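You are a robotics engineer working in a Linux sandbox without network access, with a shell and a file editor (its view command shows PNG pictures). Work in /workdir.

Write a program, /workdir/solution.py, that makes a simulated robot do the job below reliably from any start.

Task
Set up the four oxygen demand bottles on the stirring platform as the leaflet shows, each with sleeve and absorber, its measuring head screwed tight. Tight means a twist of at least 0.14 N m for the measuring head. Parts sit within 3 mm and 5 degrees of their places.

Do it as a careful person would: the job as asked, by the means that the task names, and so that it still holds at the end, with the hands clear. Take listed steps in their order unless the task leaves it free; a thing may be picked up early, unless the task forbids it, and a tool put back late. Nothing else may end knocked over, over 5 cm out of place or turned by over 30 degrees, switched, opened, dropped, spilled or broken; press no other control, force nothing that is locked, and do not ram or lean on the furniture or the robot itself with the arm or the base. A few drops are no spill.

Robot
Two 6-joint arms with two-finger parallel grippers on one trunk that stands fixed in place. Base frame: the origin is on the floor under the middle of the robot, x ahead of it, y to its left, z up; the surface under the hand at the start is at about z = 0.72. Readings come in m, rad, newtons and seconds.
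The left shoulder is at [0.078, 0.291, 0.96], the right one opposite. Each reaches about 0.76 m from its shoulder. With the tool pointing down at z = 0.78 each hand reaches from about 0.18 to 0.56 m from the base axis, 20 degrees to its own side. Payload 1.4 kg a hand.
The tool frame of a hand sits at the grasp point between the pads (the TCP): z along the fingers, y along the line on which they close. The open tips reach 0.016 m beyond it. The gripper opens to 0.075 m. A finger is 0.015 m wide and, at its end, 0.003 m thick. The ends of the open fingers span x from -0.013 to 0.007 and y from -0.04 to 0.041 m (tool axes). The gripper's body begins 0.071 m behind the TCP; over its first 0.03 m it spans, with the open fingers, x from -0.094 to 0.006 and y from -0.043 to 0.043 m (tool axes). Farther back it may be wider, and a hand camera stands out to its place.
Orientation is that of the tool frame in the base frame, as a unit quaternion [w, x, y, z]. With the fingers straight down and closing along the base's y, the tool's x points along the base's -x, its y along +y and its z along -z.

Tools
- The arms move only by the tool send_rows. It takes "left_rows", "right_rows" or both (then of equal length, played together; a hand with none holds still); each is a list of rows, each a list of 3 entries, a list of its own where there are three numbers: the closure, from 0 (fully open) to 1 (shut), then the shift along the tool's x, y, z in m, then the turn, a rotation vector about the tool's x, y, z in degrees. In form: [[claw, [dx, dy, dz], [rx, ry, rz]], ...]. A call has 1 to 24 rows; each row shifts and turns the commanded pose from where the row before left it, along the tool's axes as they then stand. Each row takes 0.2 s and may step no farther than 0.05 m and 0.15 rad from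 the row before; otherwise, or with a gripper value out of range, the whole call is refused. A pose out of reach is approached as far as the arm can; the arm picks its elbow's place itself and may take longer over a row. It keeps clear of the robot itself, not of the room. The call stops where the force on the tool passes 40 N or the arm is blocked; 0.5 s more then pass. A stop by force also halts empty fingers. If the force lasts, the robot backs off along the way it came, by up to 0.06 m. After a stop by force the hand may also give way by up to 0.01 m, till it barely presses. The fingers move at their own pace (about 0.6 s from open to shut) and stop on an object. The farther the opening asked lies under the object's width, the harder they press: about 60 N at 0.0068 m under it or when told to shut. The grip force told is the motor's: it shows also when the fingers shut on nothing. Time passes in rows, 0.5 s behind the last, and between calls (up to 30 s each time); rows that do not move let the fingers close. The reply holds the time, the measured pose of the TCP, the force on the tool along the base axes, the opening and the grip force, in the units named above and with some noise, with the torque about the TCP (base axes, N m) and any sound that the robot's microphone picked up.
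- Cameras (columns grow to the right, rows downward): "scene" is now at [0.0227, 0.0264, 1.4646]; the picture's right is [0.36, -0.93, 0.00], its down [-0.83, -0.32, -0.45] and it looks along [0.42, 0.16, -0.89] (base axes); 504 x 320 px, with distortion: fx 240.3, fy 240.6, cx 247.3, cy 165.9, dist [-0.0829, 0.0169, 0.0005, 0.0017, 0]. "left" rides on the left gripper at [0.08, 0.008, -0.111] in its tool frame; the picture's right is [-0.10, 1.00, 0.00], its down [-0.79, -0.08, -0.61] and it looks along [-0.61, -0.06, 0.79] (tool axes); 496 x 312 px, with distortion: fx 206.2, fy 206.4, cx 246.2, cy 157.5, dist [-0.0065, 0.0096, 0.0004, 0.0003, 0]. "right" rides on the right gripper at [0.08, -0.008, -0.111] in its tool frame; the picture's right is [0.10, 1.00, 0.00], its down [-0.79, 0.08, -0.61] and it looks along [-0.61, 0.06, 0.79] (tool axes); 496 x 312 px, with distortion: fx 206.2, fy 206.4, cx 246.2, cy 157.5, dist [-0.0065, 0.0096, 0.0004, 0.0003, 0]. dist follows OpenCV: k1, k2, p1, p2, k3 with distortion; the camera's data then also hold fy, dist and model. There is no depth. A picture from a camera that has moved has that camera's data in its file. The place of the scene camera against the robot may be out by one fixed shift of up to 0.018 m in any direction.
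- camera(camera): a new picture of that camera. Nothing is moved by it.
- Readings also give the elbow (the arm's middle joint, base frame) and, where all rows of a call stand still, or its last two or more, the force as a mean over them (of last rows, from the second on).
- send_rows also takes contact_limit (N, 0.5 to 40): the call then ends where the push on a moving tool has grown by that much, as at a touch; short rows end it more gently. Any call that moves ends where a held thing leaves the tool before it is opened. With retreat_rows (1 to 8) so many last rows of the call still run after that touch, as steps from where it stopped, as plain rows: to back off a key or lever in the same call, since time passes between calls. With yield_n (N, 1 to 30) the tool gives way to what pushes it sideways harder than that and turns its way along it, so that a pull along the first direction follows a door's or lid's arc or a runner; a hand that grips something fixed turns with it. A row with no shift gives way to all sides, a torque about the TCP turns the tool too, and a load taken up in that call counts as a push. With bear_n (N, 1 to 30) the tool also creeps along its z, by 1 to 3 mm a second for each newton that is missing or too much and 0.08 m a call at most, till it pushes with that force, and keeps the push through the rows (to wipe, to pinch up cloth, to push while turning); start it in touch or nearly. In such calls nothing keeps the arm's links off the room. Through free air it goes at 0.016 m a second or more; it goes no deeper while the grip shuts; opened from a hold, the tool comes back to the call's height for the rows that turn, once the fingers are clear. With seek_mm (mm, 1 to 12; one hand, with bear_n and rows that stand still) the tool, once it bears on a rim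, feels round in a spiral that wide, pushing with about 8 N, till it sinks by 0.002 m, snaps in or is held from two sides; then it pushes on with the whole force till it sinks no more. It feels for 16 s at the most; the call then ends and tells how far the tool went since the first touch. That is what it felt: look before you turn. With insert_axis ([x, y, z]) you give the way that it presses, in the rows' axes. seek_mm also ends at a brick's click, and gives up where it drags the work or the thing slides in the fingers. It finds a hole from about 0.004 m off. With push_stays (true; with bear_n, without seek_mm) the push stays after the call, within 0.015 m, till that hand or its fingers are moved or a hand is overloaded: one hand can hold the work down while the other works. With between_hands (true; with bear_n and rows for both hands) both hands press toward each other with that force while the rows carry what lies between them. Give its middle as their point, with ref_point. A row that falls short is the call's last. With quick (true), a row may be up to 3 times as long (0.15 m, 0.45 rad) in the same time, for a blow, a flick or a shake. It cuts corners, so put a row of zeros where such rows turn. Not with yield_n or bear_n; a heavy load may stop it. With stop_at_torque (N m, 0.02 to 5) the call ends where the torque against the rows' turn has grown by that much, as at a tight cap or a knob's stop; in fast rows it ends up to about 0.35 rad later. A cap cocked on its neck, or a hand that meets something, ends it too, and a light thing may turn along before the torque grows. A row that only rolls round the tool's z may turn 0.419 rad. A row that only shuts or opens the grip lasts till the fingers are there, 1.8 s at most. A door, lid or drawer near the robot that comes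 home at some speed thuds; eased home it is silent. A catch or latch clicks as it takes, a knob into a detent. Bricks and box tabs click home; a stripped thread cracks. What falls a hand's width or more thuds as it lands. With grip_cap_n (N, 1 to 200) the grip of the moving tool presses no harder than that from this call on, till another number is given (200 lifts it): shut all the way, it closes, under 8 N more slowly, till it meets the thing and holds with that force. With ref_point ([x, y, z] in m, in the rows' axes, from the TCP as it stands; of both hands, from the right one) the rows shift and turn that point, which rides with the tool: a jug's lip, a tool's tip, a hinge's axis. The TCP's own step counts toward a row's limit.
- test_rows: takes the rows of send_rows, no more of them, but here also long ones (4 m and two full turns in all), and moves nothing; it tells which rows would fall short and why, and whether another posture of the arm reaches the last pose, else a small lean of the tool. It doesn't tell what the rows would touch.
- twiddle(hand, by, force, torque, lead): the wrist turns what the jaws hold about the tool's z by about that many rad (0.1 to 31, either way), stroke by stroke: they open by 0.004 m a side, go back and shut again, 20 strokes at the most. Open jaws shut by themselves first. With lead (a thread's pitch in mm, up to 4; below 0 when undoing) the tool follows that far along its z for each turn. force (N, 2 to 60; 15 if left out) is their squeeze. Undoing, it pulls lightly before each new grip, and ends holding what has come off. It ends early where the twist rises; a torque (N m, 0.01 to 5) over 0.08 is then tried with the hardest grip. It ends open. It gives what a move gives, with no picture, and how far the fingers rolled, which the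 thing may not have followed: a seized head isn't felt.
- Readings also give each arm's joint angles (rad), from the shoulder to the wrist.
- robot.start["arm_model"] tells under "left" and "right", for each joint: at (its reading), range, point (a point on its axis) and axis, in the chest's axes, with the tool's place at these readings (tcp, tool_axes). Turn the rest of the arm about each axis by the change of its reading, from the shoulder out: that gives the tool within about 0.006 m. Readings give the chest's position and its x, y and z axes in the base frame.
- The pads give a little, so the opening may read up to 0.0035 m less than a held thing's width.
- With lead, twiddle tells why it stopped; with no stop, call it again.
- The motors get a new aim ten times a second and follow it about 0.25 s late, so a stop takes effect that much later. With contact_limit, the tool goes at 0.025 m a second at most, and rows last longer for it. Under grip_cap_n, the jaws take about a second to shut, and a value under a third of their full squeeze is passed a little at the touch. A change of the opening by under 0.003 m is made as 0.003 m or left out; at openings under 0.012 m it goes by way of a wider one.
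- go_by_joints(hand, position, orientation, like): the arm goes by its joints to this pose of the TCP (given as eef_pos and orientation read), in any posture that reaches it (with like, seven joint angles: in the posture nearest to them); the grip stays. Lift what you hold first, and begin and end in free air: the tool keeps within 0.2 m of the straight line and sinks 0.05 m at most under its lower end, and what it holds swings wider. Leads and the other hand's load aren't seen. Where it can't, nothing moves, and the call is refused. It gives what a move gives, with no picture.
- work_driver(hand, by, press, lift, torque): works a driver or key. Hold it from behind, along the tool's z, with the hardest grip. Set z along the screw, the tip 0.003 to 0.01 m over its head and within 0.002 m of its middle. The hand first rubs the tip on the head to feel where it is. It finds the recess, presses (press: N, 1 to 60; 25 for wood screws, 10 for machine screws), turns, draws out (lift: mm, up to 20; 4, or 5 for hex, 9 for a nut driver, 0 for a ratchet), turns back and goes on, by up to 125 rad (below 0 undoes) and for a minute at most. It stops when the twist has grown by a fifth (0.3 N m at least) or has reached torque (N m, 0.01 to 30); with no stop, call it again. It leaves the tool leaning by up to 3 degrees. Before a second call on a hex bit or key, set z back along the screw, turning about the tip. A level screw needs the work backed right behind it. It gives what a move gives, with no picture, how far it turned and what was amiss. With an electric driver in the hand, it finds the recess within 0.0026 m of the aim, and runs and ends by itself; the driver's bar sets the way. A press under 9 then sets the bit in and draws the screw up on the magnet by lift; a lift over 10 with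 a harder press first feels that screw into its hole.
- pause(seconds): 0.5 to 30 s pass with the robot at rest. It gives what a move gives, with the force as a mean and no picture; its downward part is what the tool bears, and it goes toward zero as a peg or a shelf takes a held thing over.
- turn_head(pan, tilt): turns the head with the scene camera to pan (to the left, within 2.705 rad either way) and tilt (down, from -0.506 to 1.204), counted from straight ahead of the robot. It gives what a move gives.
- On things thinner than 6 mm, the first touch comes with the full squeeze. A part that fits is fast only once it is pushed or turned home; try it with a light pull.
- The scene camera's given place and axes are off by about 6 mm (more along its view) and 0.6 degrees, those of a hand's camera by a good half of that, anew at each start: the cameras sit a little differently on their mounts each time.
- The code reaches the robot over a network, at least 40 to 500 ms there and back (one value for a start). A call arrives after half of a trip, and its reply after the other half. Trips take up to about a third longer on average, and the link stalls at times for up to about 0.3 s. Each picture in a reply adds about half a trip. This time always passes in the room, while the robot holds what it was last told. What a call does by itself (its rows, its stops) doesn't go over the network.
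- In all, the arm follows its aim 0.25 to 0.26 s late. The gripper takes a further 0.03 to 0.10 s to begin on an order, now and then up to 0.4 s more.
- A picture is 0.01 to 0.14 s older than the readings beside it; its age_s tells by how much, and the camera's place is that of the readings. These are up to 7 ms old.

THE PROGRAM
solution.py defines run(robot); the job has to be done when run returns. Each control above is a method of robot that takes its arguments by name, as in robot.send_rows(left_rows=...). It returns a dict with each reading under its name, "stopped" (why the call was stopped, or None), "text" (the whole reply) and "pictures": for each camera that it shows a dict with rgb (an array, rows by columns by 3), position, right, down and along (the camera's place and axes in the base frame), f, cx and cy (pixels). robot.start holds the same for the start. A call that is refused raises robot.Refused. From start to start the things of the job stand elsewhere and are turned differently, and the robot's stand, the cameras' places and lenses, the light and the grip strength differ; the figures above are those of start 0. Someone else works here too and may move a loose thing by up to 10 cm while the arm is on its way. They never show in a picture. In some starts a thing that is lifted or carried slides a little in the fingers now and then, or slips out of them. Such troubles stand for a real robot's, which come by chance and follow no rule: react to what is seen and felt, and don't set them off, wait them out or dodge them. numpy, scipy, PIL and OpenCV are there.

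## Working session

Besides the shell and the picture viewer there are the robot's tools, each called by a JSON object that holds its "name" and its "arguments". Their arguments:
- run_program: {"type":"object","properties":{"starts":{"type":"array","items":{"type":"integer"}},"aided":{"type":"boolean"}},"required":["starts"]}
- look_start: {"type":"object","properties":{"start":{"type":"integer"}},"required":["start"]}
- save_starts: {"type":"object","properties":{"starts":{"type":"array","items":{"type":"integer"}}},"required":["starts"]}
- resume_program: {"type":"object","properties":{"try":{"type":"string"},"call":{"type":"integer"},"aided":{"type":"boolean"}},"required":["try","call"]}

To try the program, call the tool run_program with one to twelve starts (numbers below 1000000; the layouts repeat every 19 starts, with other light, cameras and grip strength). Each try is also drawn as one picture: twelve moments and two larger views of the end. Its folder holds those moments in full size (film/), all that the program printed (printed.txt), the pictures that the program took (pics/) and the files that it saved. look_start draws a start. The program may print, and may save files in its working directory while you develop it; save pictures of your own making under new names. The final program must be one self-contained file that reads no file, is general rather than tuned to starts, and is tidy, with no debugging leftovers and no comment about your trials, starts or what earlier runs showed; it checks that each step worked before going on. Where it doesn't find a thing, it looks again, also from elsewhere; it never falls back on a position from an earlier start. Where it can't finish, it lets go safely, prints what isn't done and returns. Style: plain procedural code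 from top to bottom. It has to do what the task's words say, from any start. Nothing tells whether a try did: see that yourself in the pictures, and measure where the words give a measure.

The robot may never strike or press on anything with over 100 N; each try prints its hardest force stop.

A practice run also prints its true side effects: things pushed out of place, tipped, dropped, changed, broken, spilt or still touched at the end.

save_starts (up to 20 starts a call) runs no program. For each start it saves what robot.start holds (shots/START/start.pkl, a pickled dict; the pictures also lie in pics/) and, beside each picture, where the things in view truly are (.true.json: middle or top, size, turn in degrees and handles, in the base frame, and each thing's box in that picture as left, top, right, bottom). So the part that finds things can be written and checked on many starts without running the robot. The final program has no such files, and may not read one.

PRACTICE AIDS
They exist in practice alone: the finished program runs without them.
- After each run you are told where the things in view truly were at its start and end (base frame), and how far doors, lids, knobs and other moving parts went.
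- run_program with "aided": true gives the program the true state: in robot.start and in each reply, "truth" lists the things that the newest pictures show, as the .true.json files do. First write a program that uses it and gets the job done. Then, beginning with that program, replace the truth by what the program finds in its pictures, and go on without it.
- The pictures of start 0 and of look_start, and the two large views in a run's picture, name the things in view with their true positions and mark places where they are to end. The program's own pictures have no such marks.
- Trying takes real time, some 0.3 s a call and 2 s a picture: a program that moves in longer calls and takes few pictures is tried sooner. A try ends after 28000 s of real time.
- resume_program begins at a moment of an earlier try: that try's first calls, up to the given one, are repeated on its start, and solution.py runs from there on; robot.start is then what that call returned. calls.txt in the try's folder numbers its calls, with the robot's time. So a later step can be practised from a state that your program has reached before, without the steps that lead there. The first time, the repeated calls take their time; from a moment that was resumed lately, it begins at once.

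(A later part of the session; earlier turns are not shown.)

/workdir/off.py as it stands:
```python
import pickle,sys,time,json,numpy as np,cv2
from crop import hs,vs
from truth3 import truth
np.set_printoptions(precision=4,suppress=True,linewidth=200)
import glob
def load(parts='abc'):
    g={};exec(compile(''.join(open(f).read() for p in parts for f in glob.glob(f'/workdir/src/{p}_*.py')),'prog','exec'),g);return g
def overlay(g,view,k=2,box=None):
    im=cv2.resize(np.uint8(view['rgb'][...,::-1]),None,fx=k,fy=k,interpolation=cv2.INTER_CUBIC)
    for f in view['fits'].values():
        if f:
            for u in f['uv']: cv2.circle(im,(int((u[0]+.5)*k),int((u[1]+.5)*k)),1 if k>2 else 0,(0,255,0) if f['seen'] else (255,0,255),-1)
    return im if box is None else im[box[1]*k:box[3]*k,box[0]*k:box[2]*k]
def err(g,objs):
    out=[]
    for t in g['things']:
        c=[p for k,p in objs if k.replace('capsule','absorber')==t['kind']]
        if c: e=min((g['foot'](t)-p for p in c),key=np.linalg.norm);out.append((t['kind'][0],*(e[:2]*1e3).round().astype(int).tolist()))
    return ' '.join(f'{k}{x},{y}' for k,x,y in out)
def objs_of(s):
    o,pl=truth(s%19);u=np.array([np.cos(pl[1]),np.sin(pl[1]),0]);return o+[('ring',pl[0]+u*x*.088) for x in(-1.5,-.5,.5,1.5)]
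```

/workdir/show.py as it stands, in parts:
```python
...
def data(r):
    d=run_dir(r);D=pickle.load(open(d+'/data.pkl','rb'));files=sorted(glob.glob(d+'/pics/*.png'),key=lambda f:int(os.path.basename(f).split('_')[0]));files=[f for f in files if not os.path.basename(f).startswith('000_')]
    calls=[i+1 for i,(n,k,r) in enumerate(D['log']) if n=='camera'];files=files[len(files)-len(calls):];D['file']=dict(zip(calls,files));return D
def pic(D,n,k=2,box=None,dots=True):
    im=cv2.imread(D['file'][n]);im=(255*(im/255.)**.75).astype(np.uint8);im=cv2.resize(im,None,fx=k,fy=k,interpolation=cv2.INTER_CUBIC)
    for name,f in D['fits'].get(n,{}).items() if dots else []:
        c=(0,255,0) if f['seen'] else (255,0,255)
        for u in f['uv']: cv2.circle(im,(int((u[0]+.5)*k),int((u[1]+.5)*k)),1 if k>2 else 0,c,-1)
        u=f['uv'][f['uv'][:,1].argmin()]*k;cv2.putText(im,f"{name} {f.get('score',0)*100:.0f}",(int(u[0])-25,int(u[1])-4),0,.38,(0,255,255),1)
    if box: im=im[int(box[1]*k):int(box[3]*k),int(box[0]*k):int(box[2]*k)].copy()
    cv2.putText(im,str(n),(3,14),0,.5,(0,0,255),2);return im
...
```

View /workdir/v/x.png

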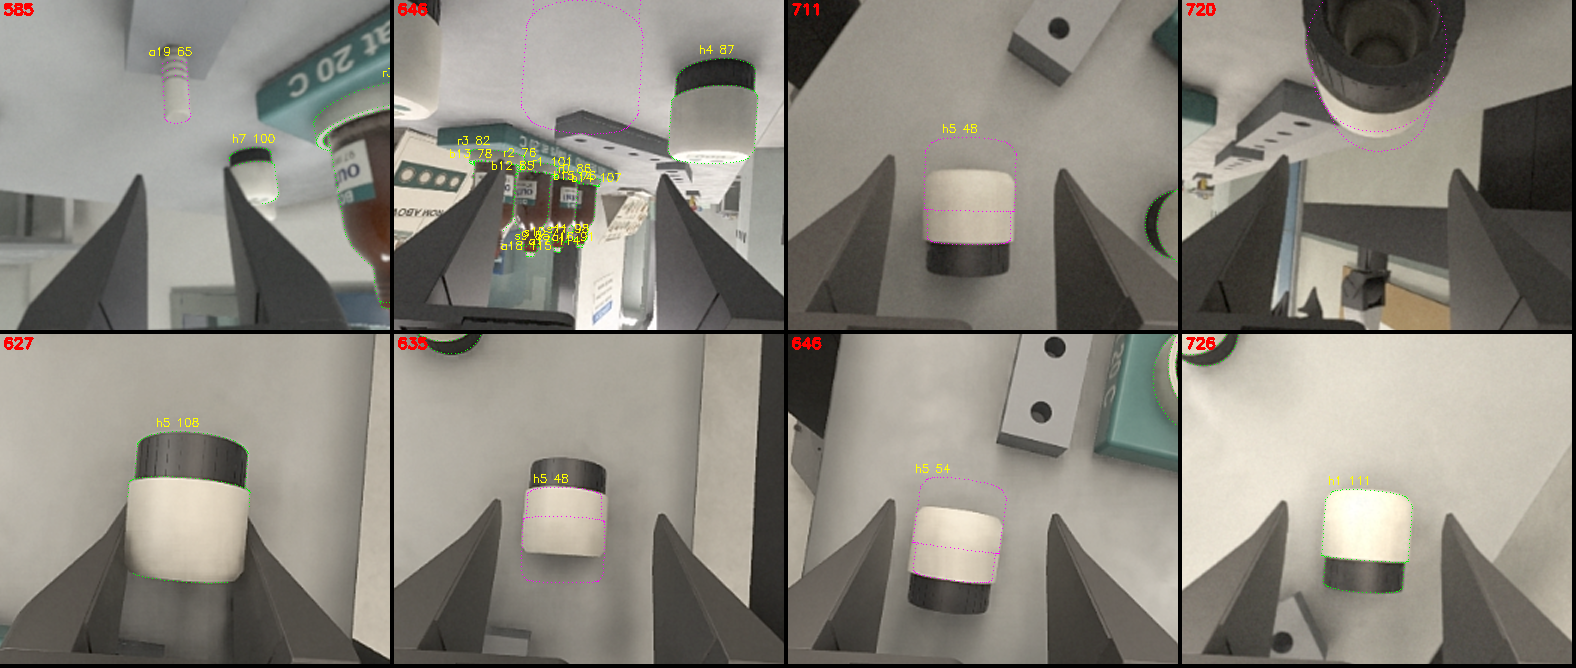

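```bash
cd /workdir && python3 - <<'E'
from show import *
for r,ns in (('039_start1999',(600,604,606,608,610,612,620,629,631,633)),('039_start2004',(725,728,735)),('039_start1996',(690,694,696,698))):
    D=data(r)
    for i in ns:
        n,k,x=D['log'][i-1]
        if n!='camera': print(r,i,np.round(np.array(x['right_eef_pos'])*1e3).astype(int),np.round(x['right_joint angles'],2),x['right_ft_force'],x['right_wrist_torque'])
D=data('039_start1999');D2=data('039_start1996')
cv2.imwrite('v/x.png',hs([pic(D,617,1.5,None,False),pic(D,628,1.5,None,False)]))
E
awk -F'[# ]' '$2>=680 && $2<=704' runs/039_start1996/dev.txt | sed -E 's/ (r[0-9]|[bsa][0-9]+)!?\b//g' | cut -c1-150
```

```text
039_start1999 600 [ 265 -224  840] [ 0.7   0.39  0.    2.13  0.97  1.84 -0.74] [-1.2, -2.3, 0.0] [0.07, 0.01, 0.02]
039_start1999 604 [ 253 -224  791] [ 0.81  0.66  0.    2.1   0.9   1.96 -0.64] [-0.9, -0.5, 0.4] [-0.02, 0.07, 0.0]
039_start1999 606 [ 254 -223  757] [ 0.81  0.78  0.    2.09  0.8   1.96 -0.63] [-2.5, -0.6, 4.6] [0.63, -0.17, 0.13]
039_start1999 608 [ 254 -223  757] [ 0.81  0.79  0.    2.09  0.8   1.96 -0.63] [-2.0, 1.8, 8.5] [0.99, -0.24, 0.16]
039_start1999 610 [ 254 -224  756] [ 0.81  0.78  0.    2.09  0.8   1.96 -0.63] [-3.5, 1.0, 9.9] [1.05, -0.39, 0.22]
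039_start1999 612 [ 254 -224  757] [ 0.81  0.79  0.    2.08  0.8   1.96 -0.63] [-3.8, 0.5, 10.0] [1.15, -0.4, 0.26]
039_start1999 620 [ 254 -224  755] [ 0.81  0.78  0.    2.1   0.78  1.96 -0.64] [-1.3, 0.9, 13.4] [1.51, -0.53, 0.07]
039_start1999 629 [ 254 -223  755] [ 0.81  0.79  0.    2.08  0.8   1.96 -0.64] [-2.6, -0.1, 22.3] [2.49, -0.83, 0.29]
039_start1999 631 [ 255 -224  756] [ 0.82  0.81  0.    2.07  0.82  1.98 -0.63] [-4.4, 2.4, 29.0] [3.27, -0.96, 0.48]
039_start1999 633 [ 253 -228  761] [ 0.81  0.8   0.    2.08  0.84  1.98 -0.64] [-1.8, 1.5, 11.2] [1.31, -0.51, 0.2]
039_start2004 725 [ 390 -167  791] [ 0.76  0.74  0.    1.88  0.68  2.18 -1.31] [-0.2, -0.8, 1.8] [0.07, 0.03, -0.04]
039_start2004 728 [ 391 -164  749] [ 0.76  0.87  0.    1.87  0.56  2.19 -1.3 ] [-3.5, -4.2, 8.3] [0.65, 0.06, 0.22]
039_start2004 735 [ 393 -164  749] [ 0.76  0.87  0.    1.88  0.54  2.2  -1.3 ] [-0.7, 0.3, 8.9] [0.93, -0.03, 0.08]
039_start1996 690 [330 -80 761] [ 1.04  0.95  0.    1.65  0.87  2.16 -0.96] [1.7, 2.2, 6.9] [0.96, 0.26, -0.05]
039_start1996 694 [330 -79 761] [ 1.04  0.96  0.    1.64  0.88  2.16 -0.96] [-3.1, -5.1, 13.5] [1.45, 0.39, 0.17]
039_start1996 696 [332 -78 763] [ 1.05  0.97  0.    1.62  0.9   2.18 -0.96] [-3.2, -2.7, 18.6] [2.06, 0.67, 0.26]
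039_start1996 698 [330 -83 766] [ 1.05  0.96  0.    1.63  0.92  2.18 -0.96] [-0.6, 1.6, 7.6] [0.94, 0.13, 0.18]
#687 look right ok h4 h5*
#688 look left ok h4 h5* h6
#692 look right ok h4 h5*
#693 look left ok h4 h5* h6
#693 line_up True h5 err [1.3, 1.5, 2.2] in hand [-1.7, -0.3, -38.1] [-0.3  0.9] open 0.0506 TRUE  dz -35.1 tilt 89
#696 lower False [3.1, 2.9, 18.9]
#696 let_go 0.0506 56.5
#700 look right UNTRUSTED h4 H5 H6
#701 look left ok h4 h5 h6
#701 TOPPLED True head [-0.5   0.87 -0.  ] 5.723793160214219
```

View /workdir/v/x.png

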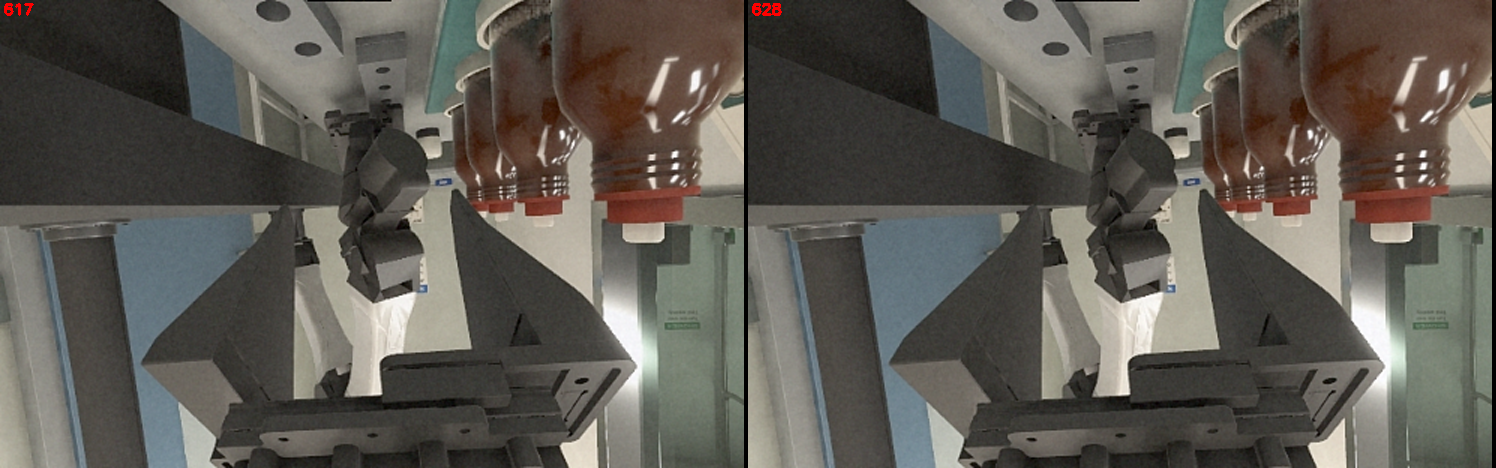

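```bash
cd /workdir; wc -l src/*.py; cat src/a_head.py src/b_belief.py
```

```text
  240 src/a_head.py
  160 src/b_belief.py
  659 src/c_vision.py
  205 src/d_motion.py
  252 src/e_plan.py
  133 src/f_survey.py
  361 src/g_handle.py
   50 src/h_run.py
 2060 total
"""Set up four oxygen demand bottles on the stirring platform.

The parts are found in the pictures by colour and outline. One Kalman filter holds their places
together with the errors of the arms and cameras, and every picture refines it. Following the
leaflet, the bottles go into the rings, the sleeves into the necks and the absorbers into the
sleeves; then each head is run down its thread and tightened while the other hand holds the bottle.
"""
import itertools

import cv2
import numpy as np
from scipy.linalg import block_diag
from scipy.spatial.transform import Rotation

UP = np.array([0.0, 0.0, 1.0])
TABLE = 0.72
SIDE = {'left': 1.0, 'right': -1.0}
OTHER = {'left': 'right', 'right': 'left'}

# Every part is round. Profiles are (radius, height) in mm, from the foot up the outside.
# The collar is the dark foot of a head, and all that shows well of one that stands on its top.
KINDS = ('ring', 'head', 'sleeve', 'bottle', 'absorber')
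PROFILE = {kind: np.array(points) / 1000 for kind, points in {
    'ring': [[29, 0], [35.1, 0], [35.1, 14], [30.7, 14], [29, 0]],
    'head': [[0, 0], [22.4, 0], [23.65, 1], [23.65, 17], [25.85, 17.1], [25.9, 49.8], [23, 54],
             [0, 54]],
    'sleeve': [[0, 0], [6.9, 0], [9.7, 4.5], [9.7, 34.1], [15.1, 34.1], [15.1, 37], [10.9, 37],
               [10.9, 46], [7.8, 46], [6.5, 45], [6.5, 4], [0, 4]],
    'bottle': [[0, 0], [24.6, 0], [26.8, 1.9], [26.8, 82.4], [24.2, 91], [19.3, 99], [14.7, 104.5],
               [14.9, 112.5], [15.5, 113], [15.5, 122], [14.7, 125], [11.5, 125], [11.5, 100],
               [0, 100]],
    'absorber': [[0, 0], [5.93, 0], [5.93, 49.5], [5.5, 50], [0, 50]],
    'collar': [[0, 0], [22.4, 0], [23.65, 1], [23.65, 17], [0, 17]],
}.items()}
CREASES = {'ring': [1, 2, 3], 'head': [4], 'sleeve': [8], 'bottle': [11]}
STRIPES = {'absorber': np.arange(0.008, 0.033, 0.004)}
SOFTNESS = dict.fromkeys(PROFILE, 0.0002) | {'bottle': 0.0005, 'absorber': 0.0001}
RADIUS = {kind: profile[:, 0].max() for kind, profile in PROFILE.items()}
HEIGHT = {kind: profile[:, 1].max() for kind, profile in PROFILE.items()}
LEVEL = {'ring': TABLE + 0.028, 'head': TABLE, 'sleeve': TABLE, 'bottle': TABLE,
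         'absorber': TABLE + 0.007}

# The angles from upright at which a fallen part may come to rest.
FALLEN = {'ring': [], 'bottle': [90], 'sleeve': [80.5], 'absorber': [90], 'head': [90, 180]}

# How a part is held: the closure before the grip, the squeeze, the least opening in the grip, its
# weight, how far above the grip the hand is clear of it, and how far the grip's height may be out.
GRIP = {kind: dict(zip(('claw', 'squeeze', 'least', 'weight', 'hover', 'leeway'), values))
        for kind, values in {'bottle': (0.0, 60, 0.04, 2.5, 0.08, 0.004),
                             'sleeve': (0.3, 3, 0.008, 0.0, 0.045, 0.0015),
                             'absorber': (0.5, 10, 0.006, 0.0, 0.035, 0.0012),
                             'head': (0.0, 60, 0.04, 0.6, 0.05, 0.0025)}.items()}

# What a part goes onto; the height of its foot over that thing's foot when it is clear of it, at
# its rim, to be let go and at rest; and how far from the middle it may be lowered.
FIT = {kind: dict(zip(('on', 'clear', 'rim', 'let go', 'rest', 'aside'), values)) for kind, values in {
    'bottle': ('ring', 0.014, 0.014, -0.002, 0.0, 0.0013),
    'sleeve': ('bottle', 0.125, 0.125, 0.099, 0.091, 0.0012),
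    'absorber': ('sleeve', 0.046, 0.046, 0.011, 0.004, 0.0007),
    'head': ('bottle', 0.145, 0.128, 0.116, 0.119, 0.001)}.items()}
SCREWED_HEIGHT, THREAD_TURN, THREAD_LEAD = 0.111, 4 * np.pi, 0.004 / (2 * np.pi)

# The arms, in joint angles from the shoulder to the wrist.
LOWEST = np.array([-1.7, -1.4, 0.48, -1.47, 0.25, -1.95])
HIGHEST = np.array([2.0, 1.9, 2.85, 1.47, 2.9, 1.95])
STIFFNESS = np.array([80.0, 80.0, 80.0, 10.0, 10.0, 10.0])
FRICTION = np.radians([0.2, 0.55, 0.27, 0.2, 0.2, 0.2])
PLAY = np.radians([0.17, 0.08, 0.08, 0.12, 0.12, 0.12])
FULL_OPENING = 0.075

# A finger's outline as its camera sees it: x, distance outward from the pad, z (tool axes).
FINGER = np.array([[6.7, 18.4, -39.3], [6.7, 11.4, -22.3], [6.7, 7, -11.4], [6.7, 2.46, 14.9],
                   [6.7, 0, 15.6], [-4.1, 0, 16.7], [-17.9, 0, 1.7], [-44.5, 0, -40.3]]) / 1000

# Balls that cover the hand: x, y, z, radius. Those of a finger count y from its pad.
FINGER_BALLS = np.array([
    [1, 1.5, 13, 3], [3, 3, 2, 4], [-9, 3, 2, 4], [2, 5, -11, 6], [-17, 5, -11, 6], [0, 8, -24, 8],
    [-24, 7, -24, 8], [-4, 11, -39, 11], [-20, 11, -39, 11], [-34, 11, -39, 11], [-6, 12, -56, 13],
    [-28, 12, -56, 13], [-50, 12, -58, 13], [-76, 12, -62, 12]]) / 1000
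PALM_BALLS = np.array(
    [[x, y, -76, 13] for x in (-5, -31, -57, -83) for y in (-32, 0, 32)]
    + [[-44, 0, z, 31] for z in (-105, -135, -166, -190)]
    + [[-82, 0, -92, 18], [-90, 0, -166, 36], [-108, 0, -166, 34], [83, 0, -117, 17]]
    + [[x, 0, -120, 8] for x in (5, 25, 45, 62)]) / 1000

# Obstacles are upright rounded boxes: x, y, heading, half length, half width, rounding, top.
CHEST = [0.0, 0.0, 0.0, 0.155, 0.43, 0.0, 0.86]
BODY = [[0.0, 0.0, 0.0, 0.155, 0.43, 0.015, 0.875], [0.0, 0.0, 0.0, 0.0, 0.0, 0.07, 1.5],
        [0.06, 0.3, 0.0, 0.0, 0.0, 0.075, 1.02], [0.06, -0.3, 0.0, 0.0, 0.0, 0.075, 1.02]]

job = {}
belief = {}
arms = {}
things = []


# ---------------------------------------------------------------- geometry

def rotation(vector):
    return cv2.Rodrigues(np.array(vector, float))[0]


def unit(vectors):
    return vectors / (np.linalg.norm(vectors, axis=-1, keepdims=True) + 1e-12)


def ramp(value, zero, one):
    return np.clip((value - zero) / (one - zero), 0, 1).astype(np.float32)


def heading(angle):
    return np.stack([np.cos(angle), np.sin(angle), np.zeros_like(angle)], -1)


def bearing(start, end):
    return np.arctan2(end[..., 1] - start[..., 1], end[..., 0] - start[..., 0])


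def distance(a, b):
    return np.hypot(a[..., 0] - b[..., 0], a[..., 1] - b[..., 1])


def shoulder(hand):
    return np.array([0.06, 0.3 * SIDE[hand], 0.96])


def tool(azimuth, tilt):
    """Tool axes with a level closing line; the fingers lean from straight down toward azimuth."""
    azimuth, tilt = np.broadcast_arrays(azimuth, tilt)
    out, cos, sin = heading(azimuth), np.cos(tilt)[..., None], np.sin(tilt)[..., None]
    return np.stack([-out * cos - UP * sin, np.cross(UP, out), out * sin - UP * cos], -1)


def azimuth_and_tilt(axes):
    azimuth = np.arctan2(-axes[0, 1], axes[1, 1])
    return azimuth, np.arctan2(axes[:, 2] @ heading(azimuth), -axes[2, 2])


def upright(axis):
    return axis[2] > 0.9


def pitch(axis, azimuth):
    """How far a part's axis leans from upright toward this azimuth."""
    return np.arctan2(heading(azimuth) @ axis, axis[2])


def aligned(axis, azimuth):
    """The nearest azimuth at which the fingers close squarely on a part with this axis."""
    if abs(axis[2]) > 0.9:
        return azimuth
    along = np.arctan2(axis[1], axis[0])
    return along + np.pi * np.round((azimuth - along) / np.pi)


def fallen_frames(kind, step):
    """The axes that a fallen part may have, at headings this many degrees apart."""
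    return [tool(np.radians(angle), np.radians(180 - lean))
            for lean in FALLEN[kind] for angle in range(0, 360, step if lean < 180 else 360)]


def resting_feet(kind, spots, axis):
    """Where the foot of a part is if it rests on the bench with its middle over each spot."""
    depth = (PROFILE[kind] @ [np.hypot(*axis[:2]), -axis[2]]).max()
    level = LEVEL[kind] if upright(axis) else TABLE + depth
    return (spots - axis * HEIGHT[kind] / 2) * [1, 1, 0] + UP * level


def forward(hand, q):
    """The TCP, the tool axes and the Jacobian at these joint angles."""
    side = SIDE[hand]
    steps = [(0, 0, 0), (0.02, 0, 0), (0, 0, 0.264), (0.245, 0, 0.06), (0.074, 0, 0), (0, 0, 0)]
    hinges = np.array([(0, 0, -side), (0, 1, 0), (0, 1, 0), (0, 1, 0), (0, 0, side), (-side, 0, 0)])
    point, axes, pivots, spins = shoulder(hand), np.eye(3), [], []
    for step, hinge, angle in zip(steps, hinges, q - np.radians([0, 0, 90, 0, 90, 0])):
        point = point + axes @ step
        pivots.append(point)
        spins.append(axes @ hinge)
        axes = axes @ rotation(hinge * angle)
    axes = axes @ rotation([0, np.pi / 2, 0])
    point = point + axes @ [0.044, 0, 0.1663]
    return point, axes, np.hstack([np.cross(spins, point - np.array(pivots)), spins]).T


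def inverse(hand, point, axes):
    """Joint angles with the elbow up, for one pose or arrays of poses; a far pose is drawn in."""
    wrist = point - 0.1663 * axes[..., 2] - 0.044 * axes[..., 0] - shoulder(hand)
    swing = np.arctan2(wrist[..., 1], wrist[..., 0])
    out, across = heading(swing), heading(swing + np.pi / 2)
    x, z = [((axes[..., k] * out).sum(-1), (axes[..., k] * across).sum(-1), axes[..., 2, k])
            for k in (0, 2)]
    pitch = np.arctan2(z[0], z[2]) % (2 * np.pi) - np.pi / 2
    yaw, cos, sin = np.arcsin(np.clip(z[1], -1, 1)), np.cos(pitch), np.sin(pitch)
    roll = np.arctan2(np.cos(yaw) * x[1] + np.sin(yaw) * (sin * x[2] - cos * x[0]),
                      -sin * x[0] - cos * x[2])
    reach = np.hypot(wrist[..., 0], wrist[..., 1]) - 0.02 - 0.074 * cos
    rise = wrist[..., 2] + 0.074 * sin
    upper, fore, crank = 0.264, np.hypot(0.245, 0.06), np.arctan2(0.06, 0.245)
    bend = np.arccos(np.clip((reach ** 2 + rise ** 2 - upper ** 2 - fore ** 2) / (2 * upper * fore),
                             -1, np.cos(LOWEST[2] - crank)))
    lift = np.arctan2(reach, rise) - np.arctan2(fore * np.sin(bend), upper + fore * np.cos(bend))
    elbow = bend + crank
    return np.stack([-SIDE[hand] * swing, lift, elbow, pitch - lift - elbow + np.pi / 2,
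                     np.pi / 2 + SIDE[hand] * yaw, -SIDE[hand] * roll], -1)


def arm_balls(hand, point, axes, opening):
    """Centres and radii of the balls of the fingers, then of the palm, then of the forearm."""
    finger = FINGER_BALLS + [0, opening / 2, 0, 0]
    local = np.vstack([finger, finger * [1, -1, 1, 1], PALM_BALLS])
    q = inverse(hand, point, axes)
    out, lift, fore = heading(-SIDE[hand] * q[..., 0]), q[..., 1:2], q[..., 1:2] + q[..., 2:3]
    elbow = shoulder(hand) + out * (0.02 + 0.264 * np.sin(lift)) + UP * 0.264 * np.cos(lift)
    root = elbow + 0.06 * (UP * np.sin(fore) - out * np.cos(fore))
    along = out * np.sin(fore) + UP * np.cos(fore)
    forearm = np.stack([elbow] + [root + along * d for d in (0.06, 0.12, 0.18, 0.245)], -2)
    centres = point[..., None, :] + local[:, :3] @ np.swapaxes(axes, -1, -2)
    return np.concatenate([centres, forearm], -2), np.r_[local[:, 3], .06, .045, .04, .04, .045]


def box_gap(centres, radii, boxes):
    """The least distance of each set of balls from the boxes."""
    x, y, angle, length, width, rounding, top = np.reshape(boxes, (-1, 7)).T
    dx, dy = centres[..., 0:1] - x, centres[..., 1:2] - y
    along = np.abs(dx * np.cos(angle) + dy * np.sin(angle)) - length
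    across = np.abs(dy * np.cos(angle) - dx * np.sin(angle)) - width
    aside = np.hypot(np.maximum(along, 0), np.maximum(across, 0)) - rounding
    above = centres[..., 2:3] - top
    gap = np.hypot(np.maximum(aside, 0), np.maximum(above, 0))
    gap += np.minimum(np.maximum(aside, above), 0)
    return (gap.min(-1, initial=1.0) - radii).min(-1)


def ball_gap(centres, radii, other_centres, other_radii):
    """The least distance of each set of balls from one other set."""
    squares = ((centres ** 2).sum(-1)[..., None] + (other_centres ** 2).sum(-1)
               - 2 * centres @ other_centres.T)
    return (np.sqrt(np.maximum(squares, 0)) - radii[:, None] - other_radii).min((-1, -2))


# ---------------------------------------------------------------- what the robot believes

def new_unknowns(mean, sigma):
    """Add numbers to the filter and return where they sit in it."""
    at = len(belief['mean']) + np.arange(len(mean))
    belief['mean'] = np.r_[belief['mean'], mean]
    belief['cov'] = block_diag(belief['cov'], np.diag(np.square(sigma)))
    return at


def loosen(at, sigma):
    belief['cov'][at, at] += np.square(sigma)


def restate(at, mean, sigma, slopes=None):
    """Replace some numbers; they follow the other unknowns by their slopes, give or take sigma."""
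    slopes = np.zeros((len(at), len(belief['mean']))) if slopes is None else slopes
    link = slopes @ belief['cov']
    belief['mean'][at] = mean
    belief['cov'][at, :], belief['cov'][:, at] = link, link.T
    belief['cov'][np.ix_(at, at)] = link @ slopes.T + np.diag(np.square(sigma))


def begin_belief():
    """An arm's errors are 6 joint offsets, 6 that change as it moves, and shifts of tool and base."""
    belief.update(mean=np.zeros(0), cov=np.zeros((0, 0)), spare=[])
    belief['scene'] = new_unknowns(np.zeros(6), [0.008] * 3 + [0.01] * 3)
    for hand in SIDE:
        sigma = np.r_[np.radians([0.5, 0.5, 0.5, 3, 3, 3]), PLAY, [0.003] * 3, 0.005, 0.005, 0.003]
        arms[hand] = {'at': new_unknowns(np.zeros(18), sigma), 'claw': 0.0, 'load': 0.0,
                      'borne': 0.0, 'bias': np.zeros(6), 'parked': False, 'adrift': False}


def take_readings(reply):
    """Store the arms' readings; the farther an arm has moved, the less is known of its play."""
    for hand, arm in arms.items():
        q = np.delete(reply[hand + '_joint angles'], 2)
        point, _, jacobian = forward(hand, q)
        lever = jacobian[:3]
        q += lever.T @ np.linalg.solve(lever @ lever.T + 0.01 * np.eye(3),
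                                       reply[hand + '_eef_pos'] - point)
        moved = np.maximum(np.abs(q - arm.get('q', q)) - 0.001, 0)
        kept = np.exp(-moved.sum() - moved / [0.01, 0.3, 0.3, 0.3, 0.3, 0.3])
        at = arm['at'][6:12]
        belief['mean'][at] *= kept
        belief['cov'][at, :] *= kept[:, None]
        belief['cov'][:, at] *= kept
        loosen(at, PLAY * np.sqrt(1 - kept ** 2))
        arm.update(q=q, opening=reply[hand + '_opening'], squeeze=reply[hand + '_grasp_force'],
                   twist=reply[hand + '_wrist_torque'][2])


def sag(hand, q, weight):
    """By how much the joints' aim must lead for the hand to carry this weight."""
    return forward(hand, q)[2][2] * weight / STIFFNESS if weight else np.zeros(6)


def joint_errors(hand):
    """True joint angles less those read, with the bending under the load."""
    arm = arms[hand]
    errors = belief['mean'][arm['at']]
    return errors[:6] + errors[6:12] - 0.18 * sag(hand, arm['q'], arm['borne'])


def true_pose(hand, q):
    """The true TCP, tool axes and Jacobian at these readings."""
    point, axes, jacobian = forward(hand, q + joint_errors(hand))
    errors = belief['mean'][arms[hand]['at']]
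    return point + axes @ errors[12:15] + errors[15:], axes, jacobian


def hand_frame(hand):
    """The true TCP and tool axes, and how they shift and turn with each unknown of the filter."""
    point, axes, jacobian = true_pose(hand, arms[hand]['q'])
    slopes = np.zeros((6, len(belief['mean'])))
    slopes[:, arms[hand]['at']] = np.hstack([jacobian, jacobian, np.eye(6, 3) @ axes, np.eye(6, 3)])
    return point, axes, slopes


def joints_for(hand, point, axes):
    """The readings at which the hand truly has this pose."""
    errors = belief['mean'][arms[hand]['at']]
    return inverse(hand, point - axes @ errors[12:15] - errors[15:], axes) - joint_errors(hand)


def joint_margin(hand, point, axes):
    """How far the joints stay from their limits at a pose; zero or less if it is out of reach."""
    q = joints_for(hand, point, axes)
    q[..., 2] += min(joint_errors(hand)[2], 0)
    return np.minimum(q - LOWEST, HIGHEST - q).min(-1)


def carried(slopes, lever):
    """The slopes of a frame, taken at a point that rides with it."""
    return np.vstack([slopes[:3] + np.cross(slopes[3:].T, lever).T, slopes[3:]])


def thing_frame(thing):
    """A thing's foot, its axes and their slopes; a held thing's numbers count from the hand."""
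    x = belief['mean'][thing['at']]
    if thing['hand']:
        point, axes, slopes = hand_frame(thing['hand'])
    else:
        point, axes, slopes = np.zeros(3), np.eye(3), np.zeros((6, len(belief['mean'])))
    axes = axes @ thing['frame']
    slopes = carried(slopes, axes @ x[:3])
    slopes[:3, thing['at'][:3]] = axes
    slopes[3:, thing['at'][3:]] = axes[:, :2]
    return point + axes @ x[:3], axes @ rotation([x[3], x[4], 0]), slopes


def looseness(thing):
    """The covariance by which a thing may shift and swing, on the bench or in the grip."""
    if thing['hand']:
        x, _, z = belief['mean'][thing['at'][:3]]
        swing = 0.04 * np.array([z, 0, -x, 0, 1])
        return np.diag([0.0015, 0.0002, 0.002, 0.003, 0]) ** 2 + np.outer(swing, swing)
    shift = np.diag([0.003, 0.003, 0.0005]) @ thing['frame'] @ np.eye(3, 5)
    up = thing['frame'][2]
    swing = 0.06 * np.r_[np.cross(up, [0, 0, -HEIGHT[thing['kind']] / 2]), up[:2]]
    return shift.T @ shift + np.outer(swing, swing)


def unsettle(thing, share=1.0):
    belief['cov'][np.ix_(thing['at'], thing['at'])] += share ** 2 * looseness(thing)


def foot(thing):
    return thing_frame(thing)[0] if thing['hand'] else thing['frame'] @ belief['mean'][thing['at'][:3]]


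def foot_and_axis(thing):
    place, axes, _ = thing_frame(thing)
    return place, axes[:, 2]


def middle_of(thing):
    place, axis = foot_and_axis(thing)
    return place + axis * HEIGHT[thing['kind']] / 2


def rest_at(thing, place, frame, sigma, slopes):
    """Take a thing to rest at a place, which follows the other unknowns by its slopes."""
    thing.update(frame=frame, hand=None, on=None)
    sigma = np.r_[np.abs(frame.T) @ sigma[:3], sigma[3] + 0.06 * np.abs(frame[2, :2])]
    restate(thing['at'], np.r_[place @ frame, 0, 0], sigma, np.eye(5, 3) @ frame.T @ slopes)


def every(kind):
    return [thing for thing in things if thing['kind'] == kind]


def loose(kind):
    return [thing for thing in every(kind) if not thing['on'] and not thing['hand']]


def held(hand):
    return next((thing for thing in things if thing['hand'] == hand), None)
```

```bash
cd /workdir; cat src/d_motion.py
```

```text
# ---------------------------------------------------------------- moving

def play(hand, aims, **options):
    """Send the hand through these aims for its joints; False if it didn't get through."""
    arm = arms[hand]
    path, rows = [arm['aim']], []
    for aim in np.clip(aims, LOWEST - 0.05, HIGHEST + 0.05):
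        move = forward(hand, aim)[2] @ (aim - path[-1])
        count = max(np.linalg.norm(move[:3]) / 0.04, np.linalg.norm(move[3:]) / 0.13,
                    np.abs(aim - path[-1]).max() / 0.12)
        path += list(np.linspace(path[-1], aim, int(count) + 2)[1:])
    poses = [forward(hand, aim)[:2] for aim in path]
    for (start, axes), (end, end_axes) in zip(poses, poses[1:]):
        turn = Rotation.from_matrix(axes.T @ end_axes).as_rotvec(degrees=True)
        rows.append([float(arm['claw']), ((end - start) @ axes).tolist(), turn.tolist()])
    for first in range(0, len(rows), 24):
        reply = job['robot'].send_rows(**{hand + '_rows': rows[first:first + 24]}, **options)
        take_readings(reply)
        arm.update(aim=path[:first + 25][-1], parked=False)
        if reply['stopped']:
            arm.update(aim=arm['q'].copy(), adrift=True)
            take_readings(job['robot'].pause(seconds=1.0))
            return False
    return True


def spare_lead(hand):
    """By how much the aim leads the joints, beyond what the sag takes."""
    arm = arms[hand]
    return arm['aim'] - arm['q'] - sag(hand, arm['q'], arm['borne'])


def follow(hand, goals, press=0.0):
    """Lead the joints through these angles: each aim runs ahead by the friction and by the sag."""
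    arm = arms[hand]
    last, aims = arm['q'], []
    lead = np.clip(spare_lead(hand) - arm['bias'], -FRICTION, FRICTION)
    weights = np.linspace(arm['borne'], arm['load'] - press, min(len(goals), 3) + 1)
    for i, goal in enumerate(goals):
        lead = np.clip(lead + (goal - last) * FRICTION / 0.002, -FRICTION, FRICTION)
        aims.append(goal + lead + arm['bias'] + sag(hand, goal, weights[:i + 2][-1]))
        last = goal
    arm['borne'] = weights[-1]
    return play(hand, aims)


def line(hand, point, axes, step=0.012, press=0.0):
    start, start_axes, _ = hand_frame(hand)
    turn = Rotation.from_matrix(start_axes.T @ axes).as_rotvec()
    count = max(np.linalg.norm(point - start) / step, np.linalg.norm(turn) / 0.08)
    shares = np.linspace(0, 1, int(count) + 3)[1:, None]
    turned = start_axes @ Rotation.from_rotvec(shares * turn).as_matrix()
    return follow(hand, joints_for(hand, start + shares * (point - start), turned), press)


def lift(hand, rise, step=0.012, press=0.0):
    point, axes, _ = hand_frame(hand)
    return line(hand, point + UP * rise, axes, step, press)


def work_down(hand, drop):
    """Sink the aim as a whole while it circles, which frees the joints and what sits on a rim."""
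    point, axes, _ = hand_frame(hand)
    shares = np.r_[np.linspace(0.1, 1, 10), 1]
    circle = heading(12 * shares) * 0.003 * np.sin(np.pi * shares)[:, None]
    steps = joints_for(hand, point - np.outer(drop * shares, UP), axes) - joints_for(hand, point, axes)
    steps[:, 3:5] += circle[:, :2] / 0.2
    return play(hand, arms[hand]['aim'] + steps)


def settle(hand, point, axes, lever=(0, 0, 0), aside=0.0007, above=0.002):
    """Trim the hand, by the wrist where that will do, till the lever's end is where it belongs."""
    arm = arms[hand]
    for _ in range(10):
        now, now_axes, _ = hand_frame(hand)
        error = point + axes @ lever - now - now_axes @ lever
        if np.hypot(*error[:2]) < aside and abs(error[2]) < above or np.abs(error).max() > 0.025:
            break
        whole = joints_for(hand, point, axes) - arm['q']
        slopes = carried(forward(hand, arm['q'])[2], now_axes @ lever)
        step = np.r_[0, 0, 0, np.linalg.solve(slopes[:2, 3:5], error[:2]), 0]
        if abs(error[2] - slopes[2] @ step) > above or np.abs(step - whole)[3:].max() > 0.02:
            step = whole * (np.abs(whole) > [0.002, 0.002, 0.002, 0, 0, 0])
        lead = np.clip(spare_lead(hand) - arm['bias'], -FRICTION, FRICTION)
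        change = 0.8 * (step + FRICTION * np.sign(step) - lead) * (np.abs(step) > 0.0012)
        room = FRICTION + 0.03 - np.sign(change) * spare_lead(hand)
        change = np.sign(change) * np.clip(room, 0, np.abs(change))
        if np.abs(change).max() < 1e-4:
            break
        play(hand, [arm['aim'] + change / 2, arm['aim'] + change])
    lead = spare_lead(hand)
    arm['bias'] = np.clip(lead - np.clip(lead, -FRICTION, FRICTION), -0.02, 0.02)
    return np.linalg.norm(error) < 0.004 + above


def set_claw(hand, closure, **options):
    arms[hand]['claw'] = closure
    play(hand, [arms[hand]['aim']], **options)


def gap_of(closure):
    return FULL_OPENING * (1 - closure)


def cargo_balls(hand):
    """Balls that cover what the hand holds, in the tool frame."""
    thing = held(hand)
    if not thing:
        return np.zeros((0, 3)), np.zeros(0)
    (point, axes, _), (place, frame, _) = hand_frame(hand), thing_frame(thing)
    radius, height = RADIUS[thing['kind']], HEIGHT[thing['kind']]
    centres = place + np.outer(np.linspace(0.5 * radius, height - 0.5 * radius, 5), frame[:, 2])
    return (centres - point) @ axes, np.full(5, 1.12 * radius)


def swept_balls(hand, points, axes):
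    centres, radii = arm_balls(hand, points, axes, arms[hand]['opening'])
    cargo, sizes = cargo_balls(hand)
    cargo = points[..., None, :] + cargo @ np.swapaxes(axes, -1, -2)
    return np.concatenate([centres, cargo], -2), np.r_[radii, sizes]


def balls_now(hand):
    return swept_balls(hand, *hand_frame(hand)[:2])


def to_polar(hand, point, axes):
    """Reach, swing and height about the shoulder, the tool's turn from the swing, and its tilt."""
    azimuth, tilt = azimuth_and_tilt(axes)
    swing = bearing(shoulder(hand), point)
    return np.array([distance(shoulder(hand), point), swing, point[2],
                     (azimuth - swing + np.pi) % (2 * np.pi) - np.pi, tilt])


def from_polar(hand, polar):
    reach, swing, height, turn, tilt = np.moveaxis(np.asarray(polar, float), -1, 0)
    points = shoulder(hand) * [1, 1, 0] + heading(swing) * reach[..., None] + UP * height[..., None]
    return points, tool(swing + turn, tilt)


def route(hand, corners):
    """Joint angles along these polar corners, and by how much they miss the clearance wanted."""
    path = [corners[0]]
    for corner in corners[1:]:
        count = np.abs((corner - path[-1]) / [0.03, 0.075, 0.025, 0.1, 0.07]).max()
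        path += list(np.linspace(path[-1], corner, int(np.ceil(count)) + 1)[1:])
    joints = np.clip(joints_for(hand, *from_polar(hand, path + path[-1:])), LOWEST, HIGHEST)
    poses = [true_pose(hand, q)[:2] for q in joints]
    centres, radii = swept_balls(hand, *[np.array(part) for part in zip(*poses)])
    clutter = TABLE + (0.115 if len(loose('bottle')) else 0.05)
    gaps = np.stack([box_gap(centres, radii, obstacles()),
                     ball_gap(centres, radii, *balls_now(OTHER[hand])) - 0.015,
                     (centres[..., 2] - radii).min(-1) - clutter], 1)
    wanted = 0.025
    for end in (0, -1):
        away = distance(centres[:, 0], centres[end, 0])[:, None]
        wanted = np.minimum(wanted, gaps[end] - 0.002 + np.maximum(away - 0.01, 0) * [0.3, 0.3, 1.5])
    return joints[1:], np.maximum(wanted - gaps, 0).max(0) @ [1, 1, 0.2]


def travel(hand, point, axes):
    """Rise, cross over and come down to a pose, along the lowest way that is clear."""
    start, end = to_polar(hand, *hand_frame(hand)[:2]), to_polar(hand, point, axes)
    lowest, best = min(start[2], end[2]), (None, np.inf)
    for extra, inner in itertools.product(np.arange(0, 1.12 - lowest, 0.025), (1.0, 0.3)):
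        up, down = start.copy(), end.copy()
        up[2], down[2] = max(start[2], lowest + extra), max(end[2], lowest + extra)
        drawn_in = [np.r_[min(inner, up[0], down[0]), corner[1], max(up[2], down[2]), corner[3:]]
                    for corner in (up, down) if inner < 1]
        joints, lack = route(hand, [start, up, *drawn_in, down, end])
        if lack < best[1] - 0.001:
            best = joints, lack
        if best[1] <= 0.001:
            break
    arms[hand]['bias'] = arms[hand]['bias'] * 0.5
    return follow(hand, best[0]) and np.linalg.norm(hand_frame(hand)[0] - point) < 0.03


def parking_pose(hand):
    return from_polar(hand, [0.24, 1.4 * SIDE[hand], 1.03, 0, 0.15])


def go_home(hand):
    """Go to the parking pose by the joints, after which the arm's aim is known exactly again."""
    robot, arm, (point, axes) = job['robot'], arms[hand], parking_pose(hand)
    aim = inverse(hand, point, axes)
    try:
        take_readings(robot.go_by_joints(
            hand=hand, position=point.tolist(), like=np.insert(aim, 2, 0).tolist(),
            orientation=np.roll(Rotation.from_matrix(axes).as_quat(), 1).tolist()))
        arm.update(aim=aim, bias=np.zeros(6), adrift=False, parked=True)
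    except robot.Refused:
        arm['adrift'] = True


def park(hand):
    """Bring a hand beside the robot, out of the other hand's way and out of the scene picture."""
    arm = arms[hand]
    if not arm['parked']:
        there = travel(hand, *parking_pose(hand))
        arm['parked'] = True
        if there and (arm['adrift'] or np.any(np.abs(spare_lead(hand)) > FRICTION + 0.01)):
            go_home(hand)
```

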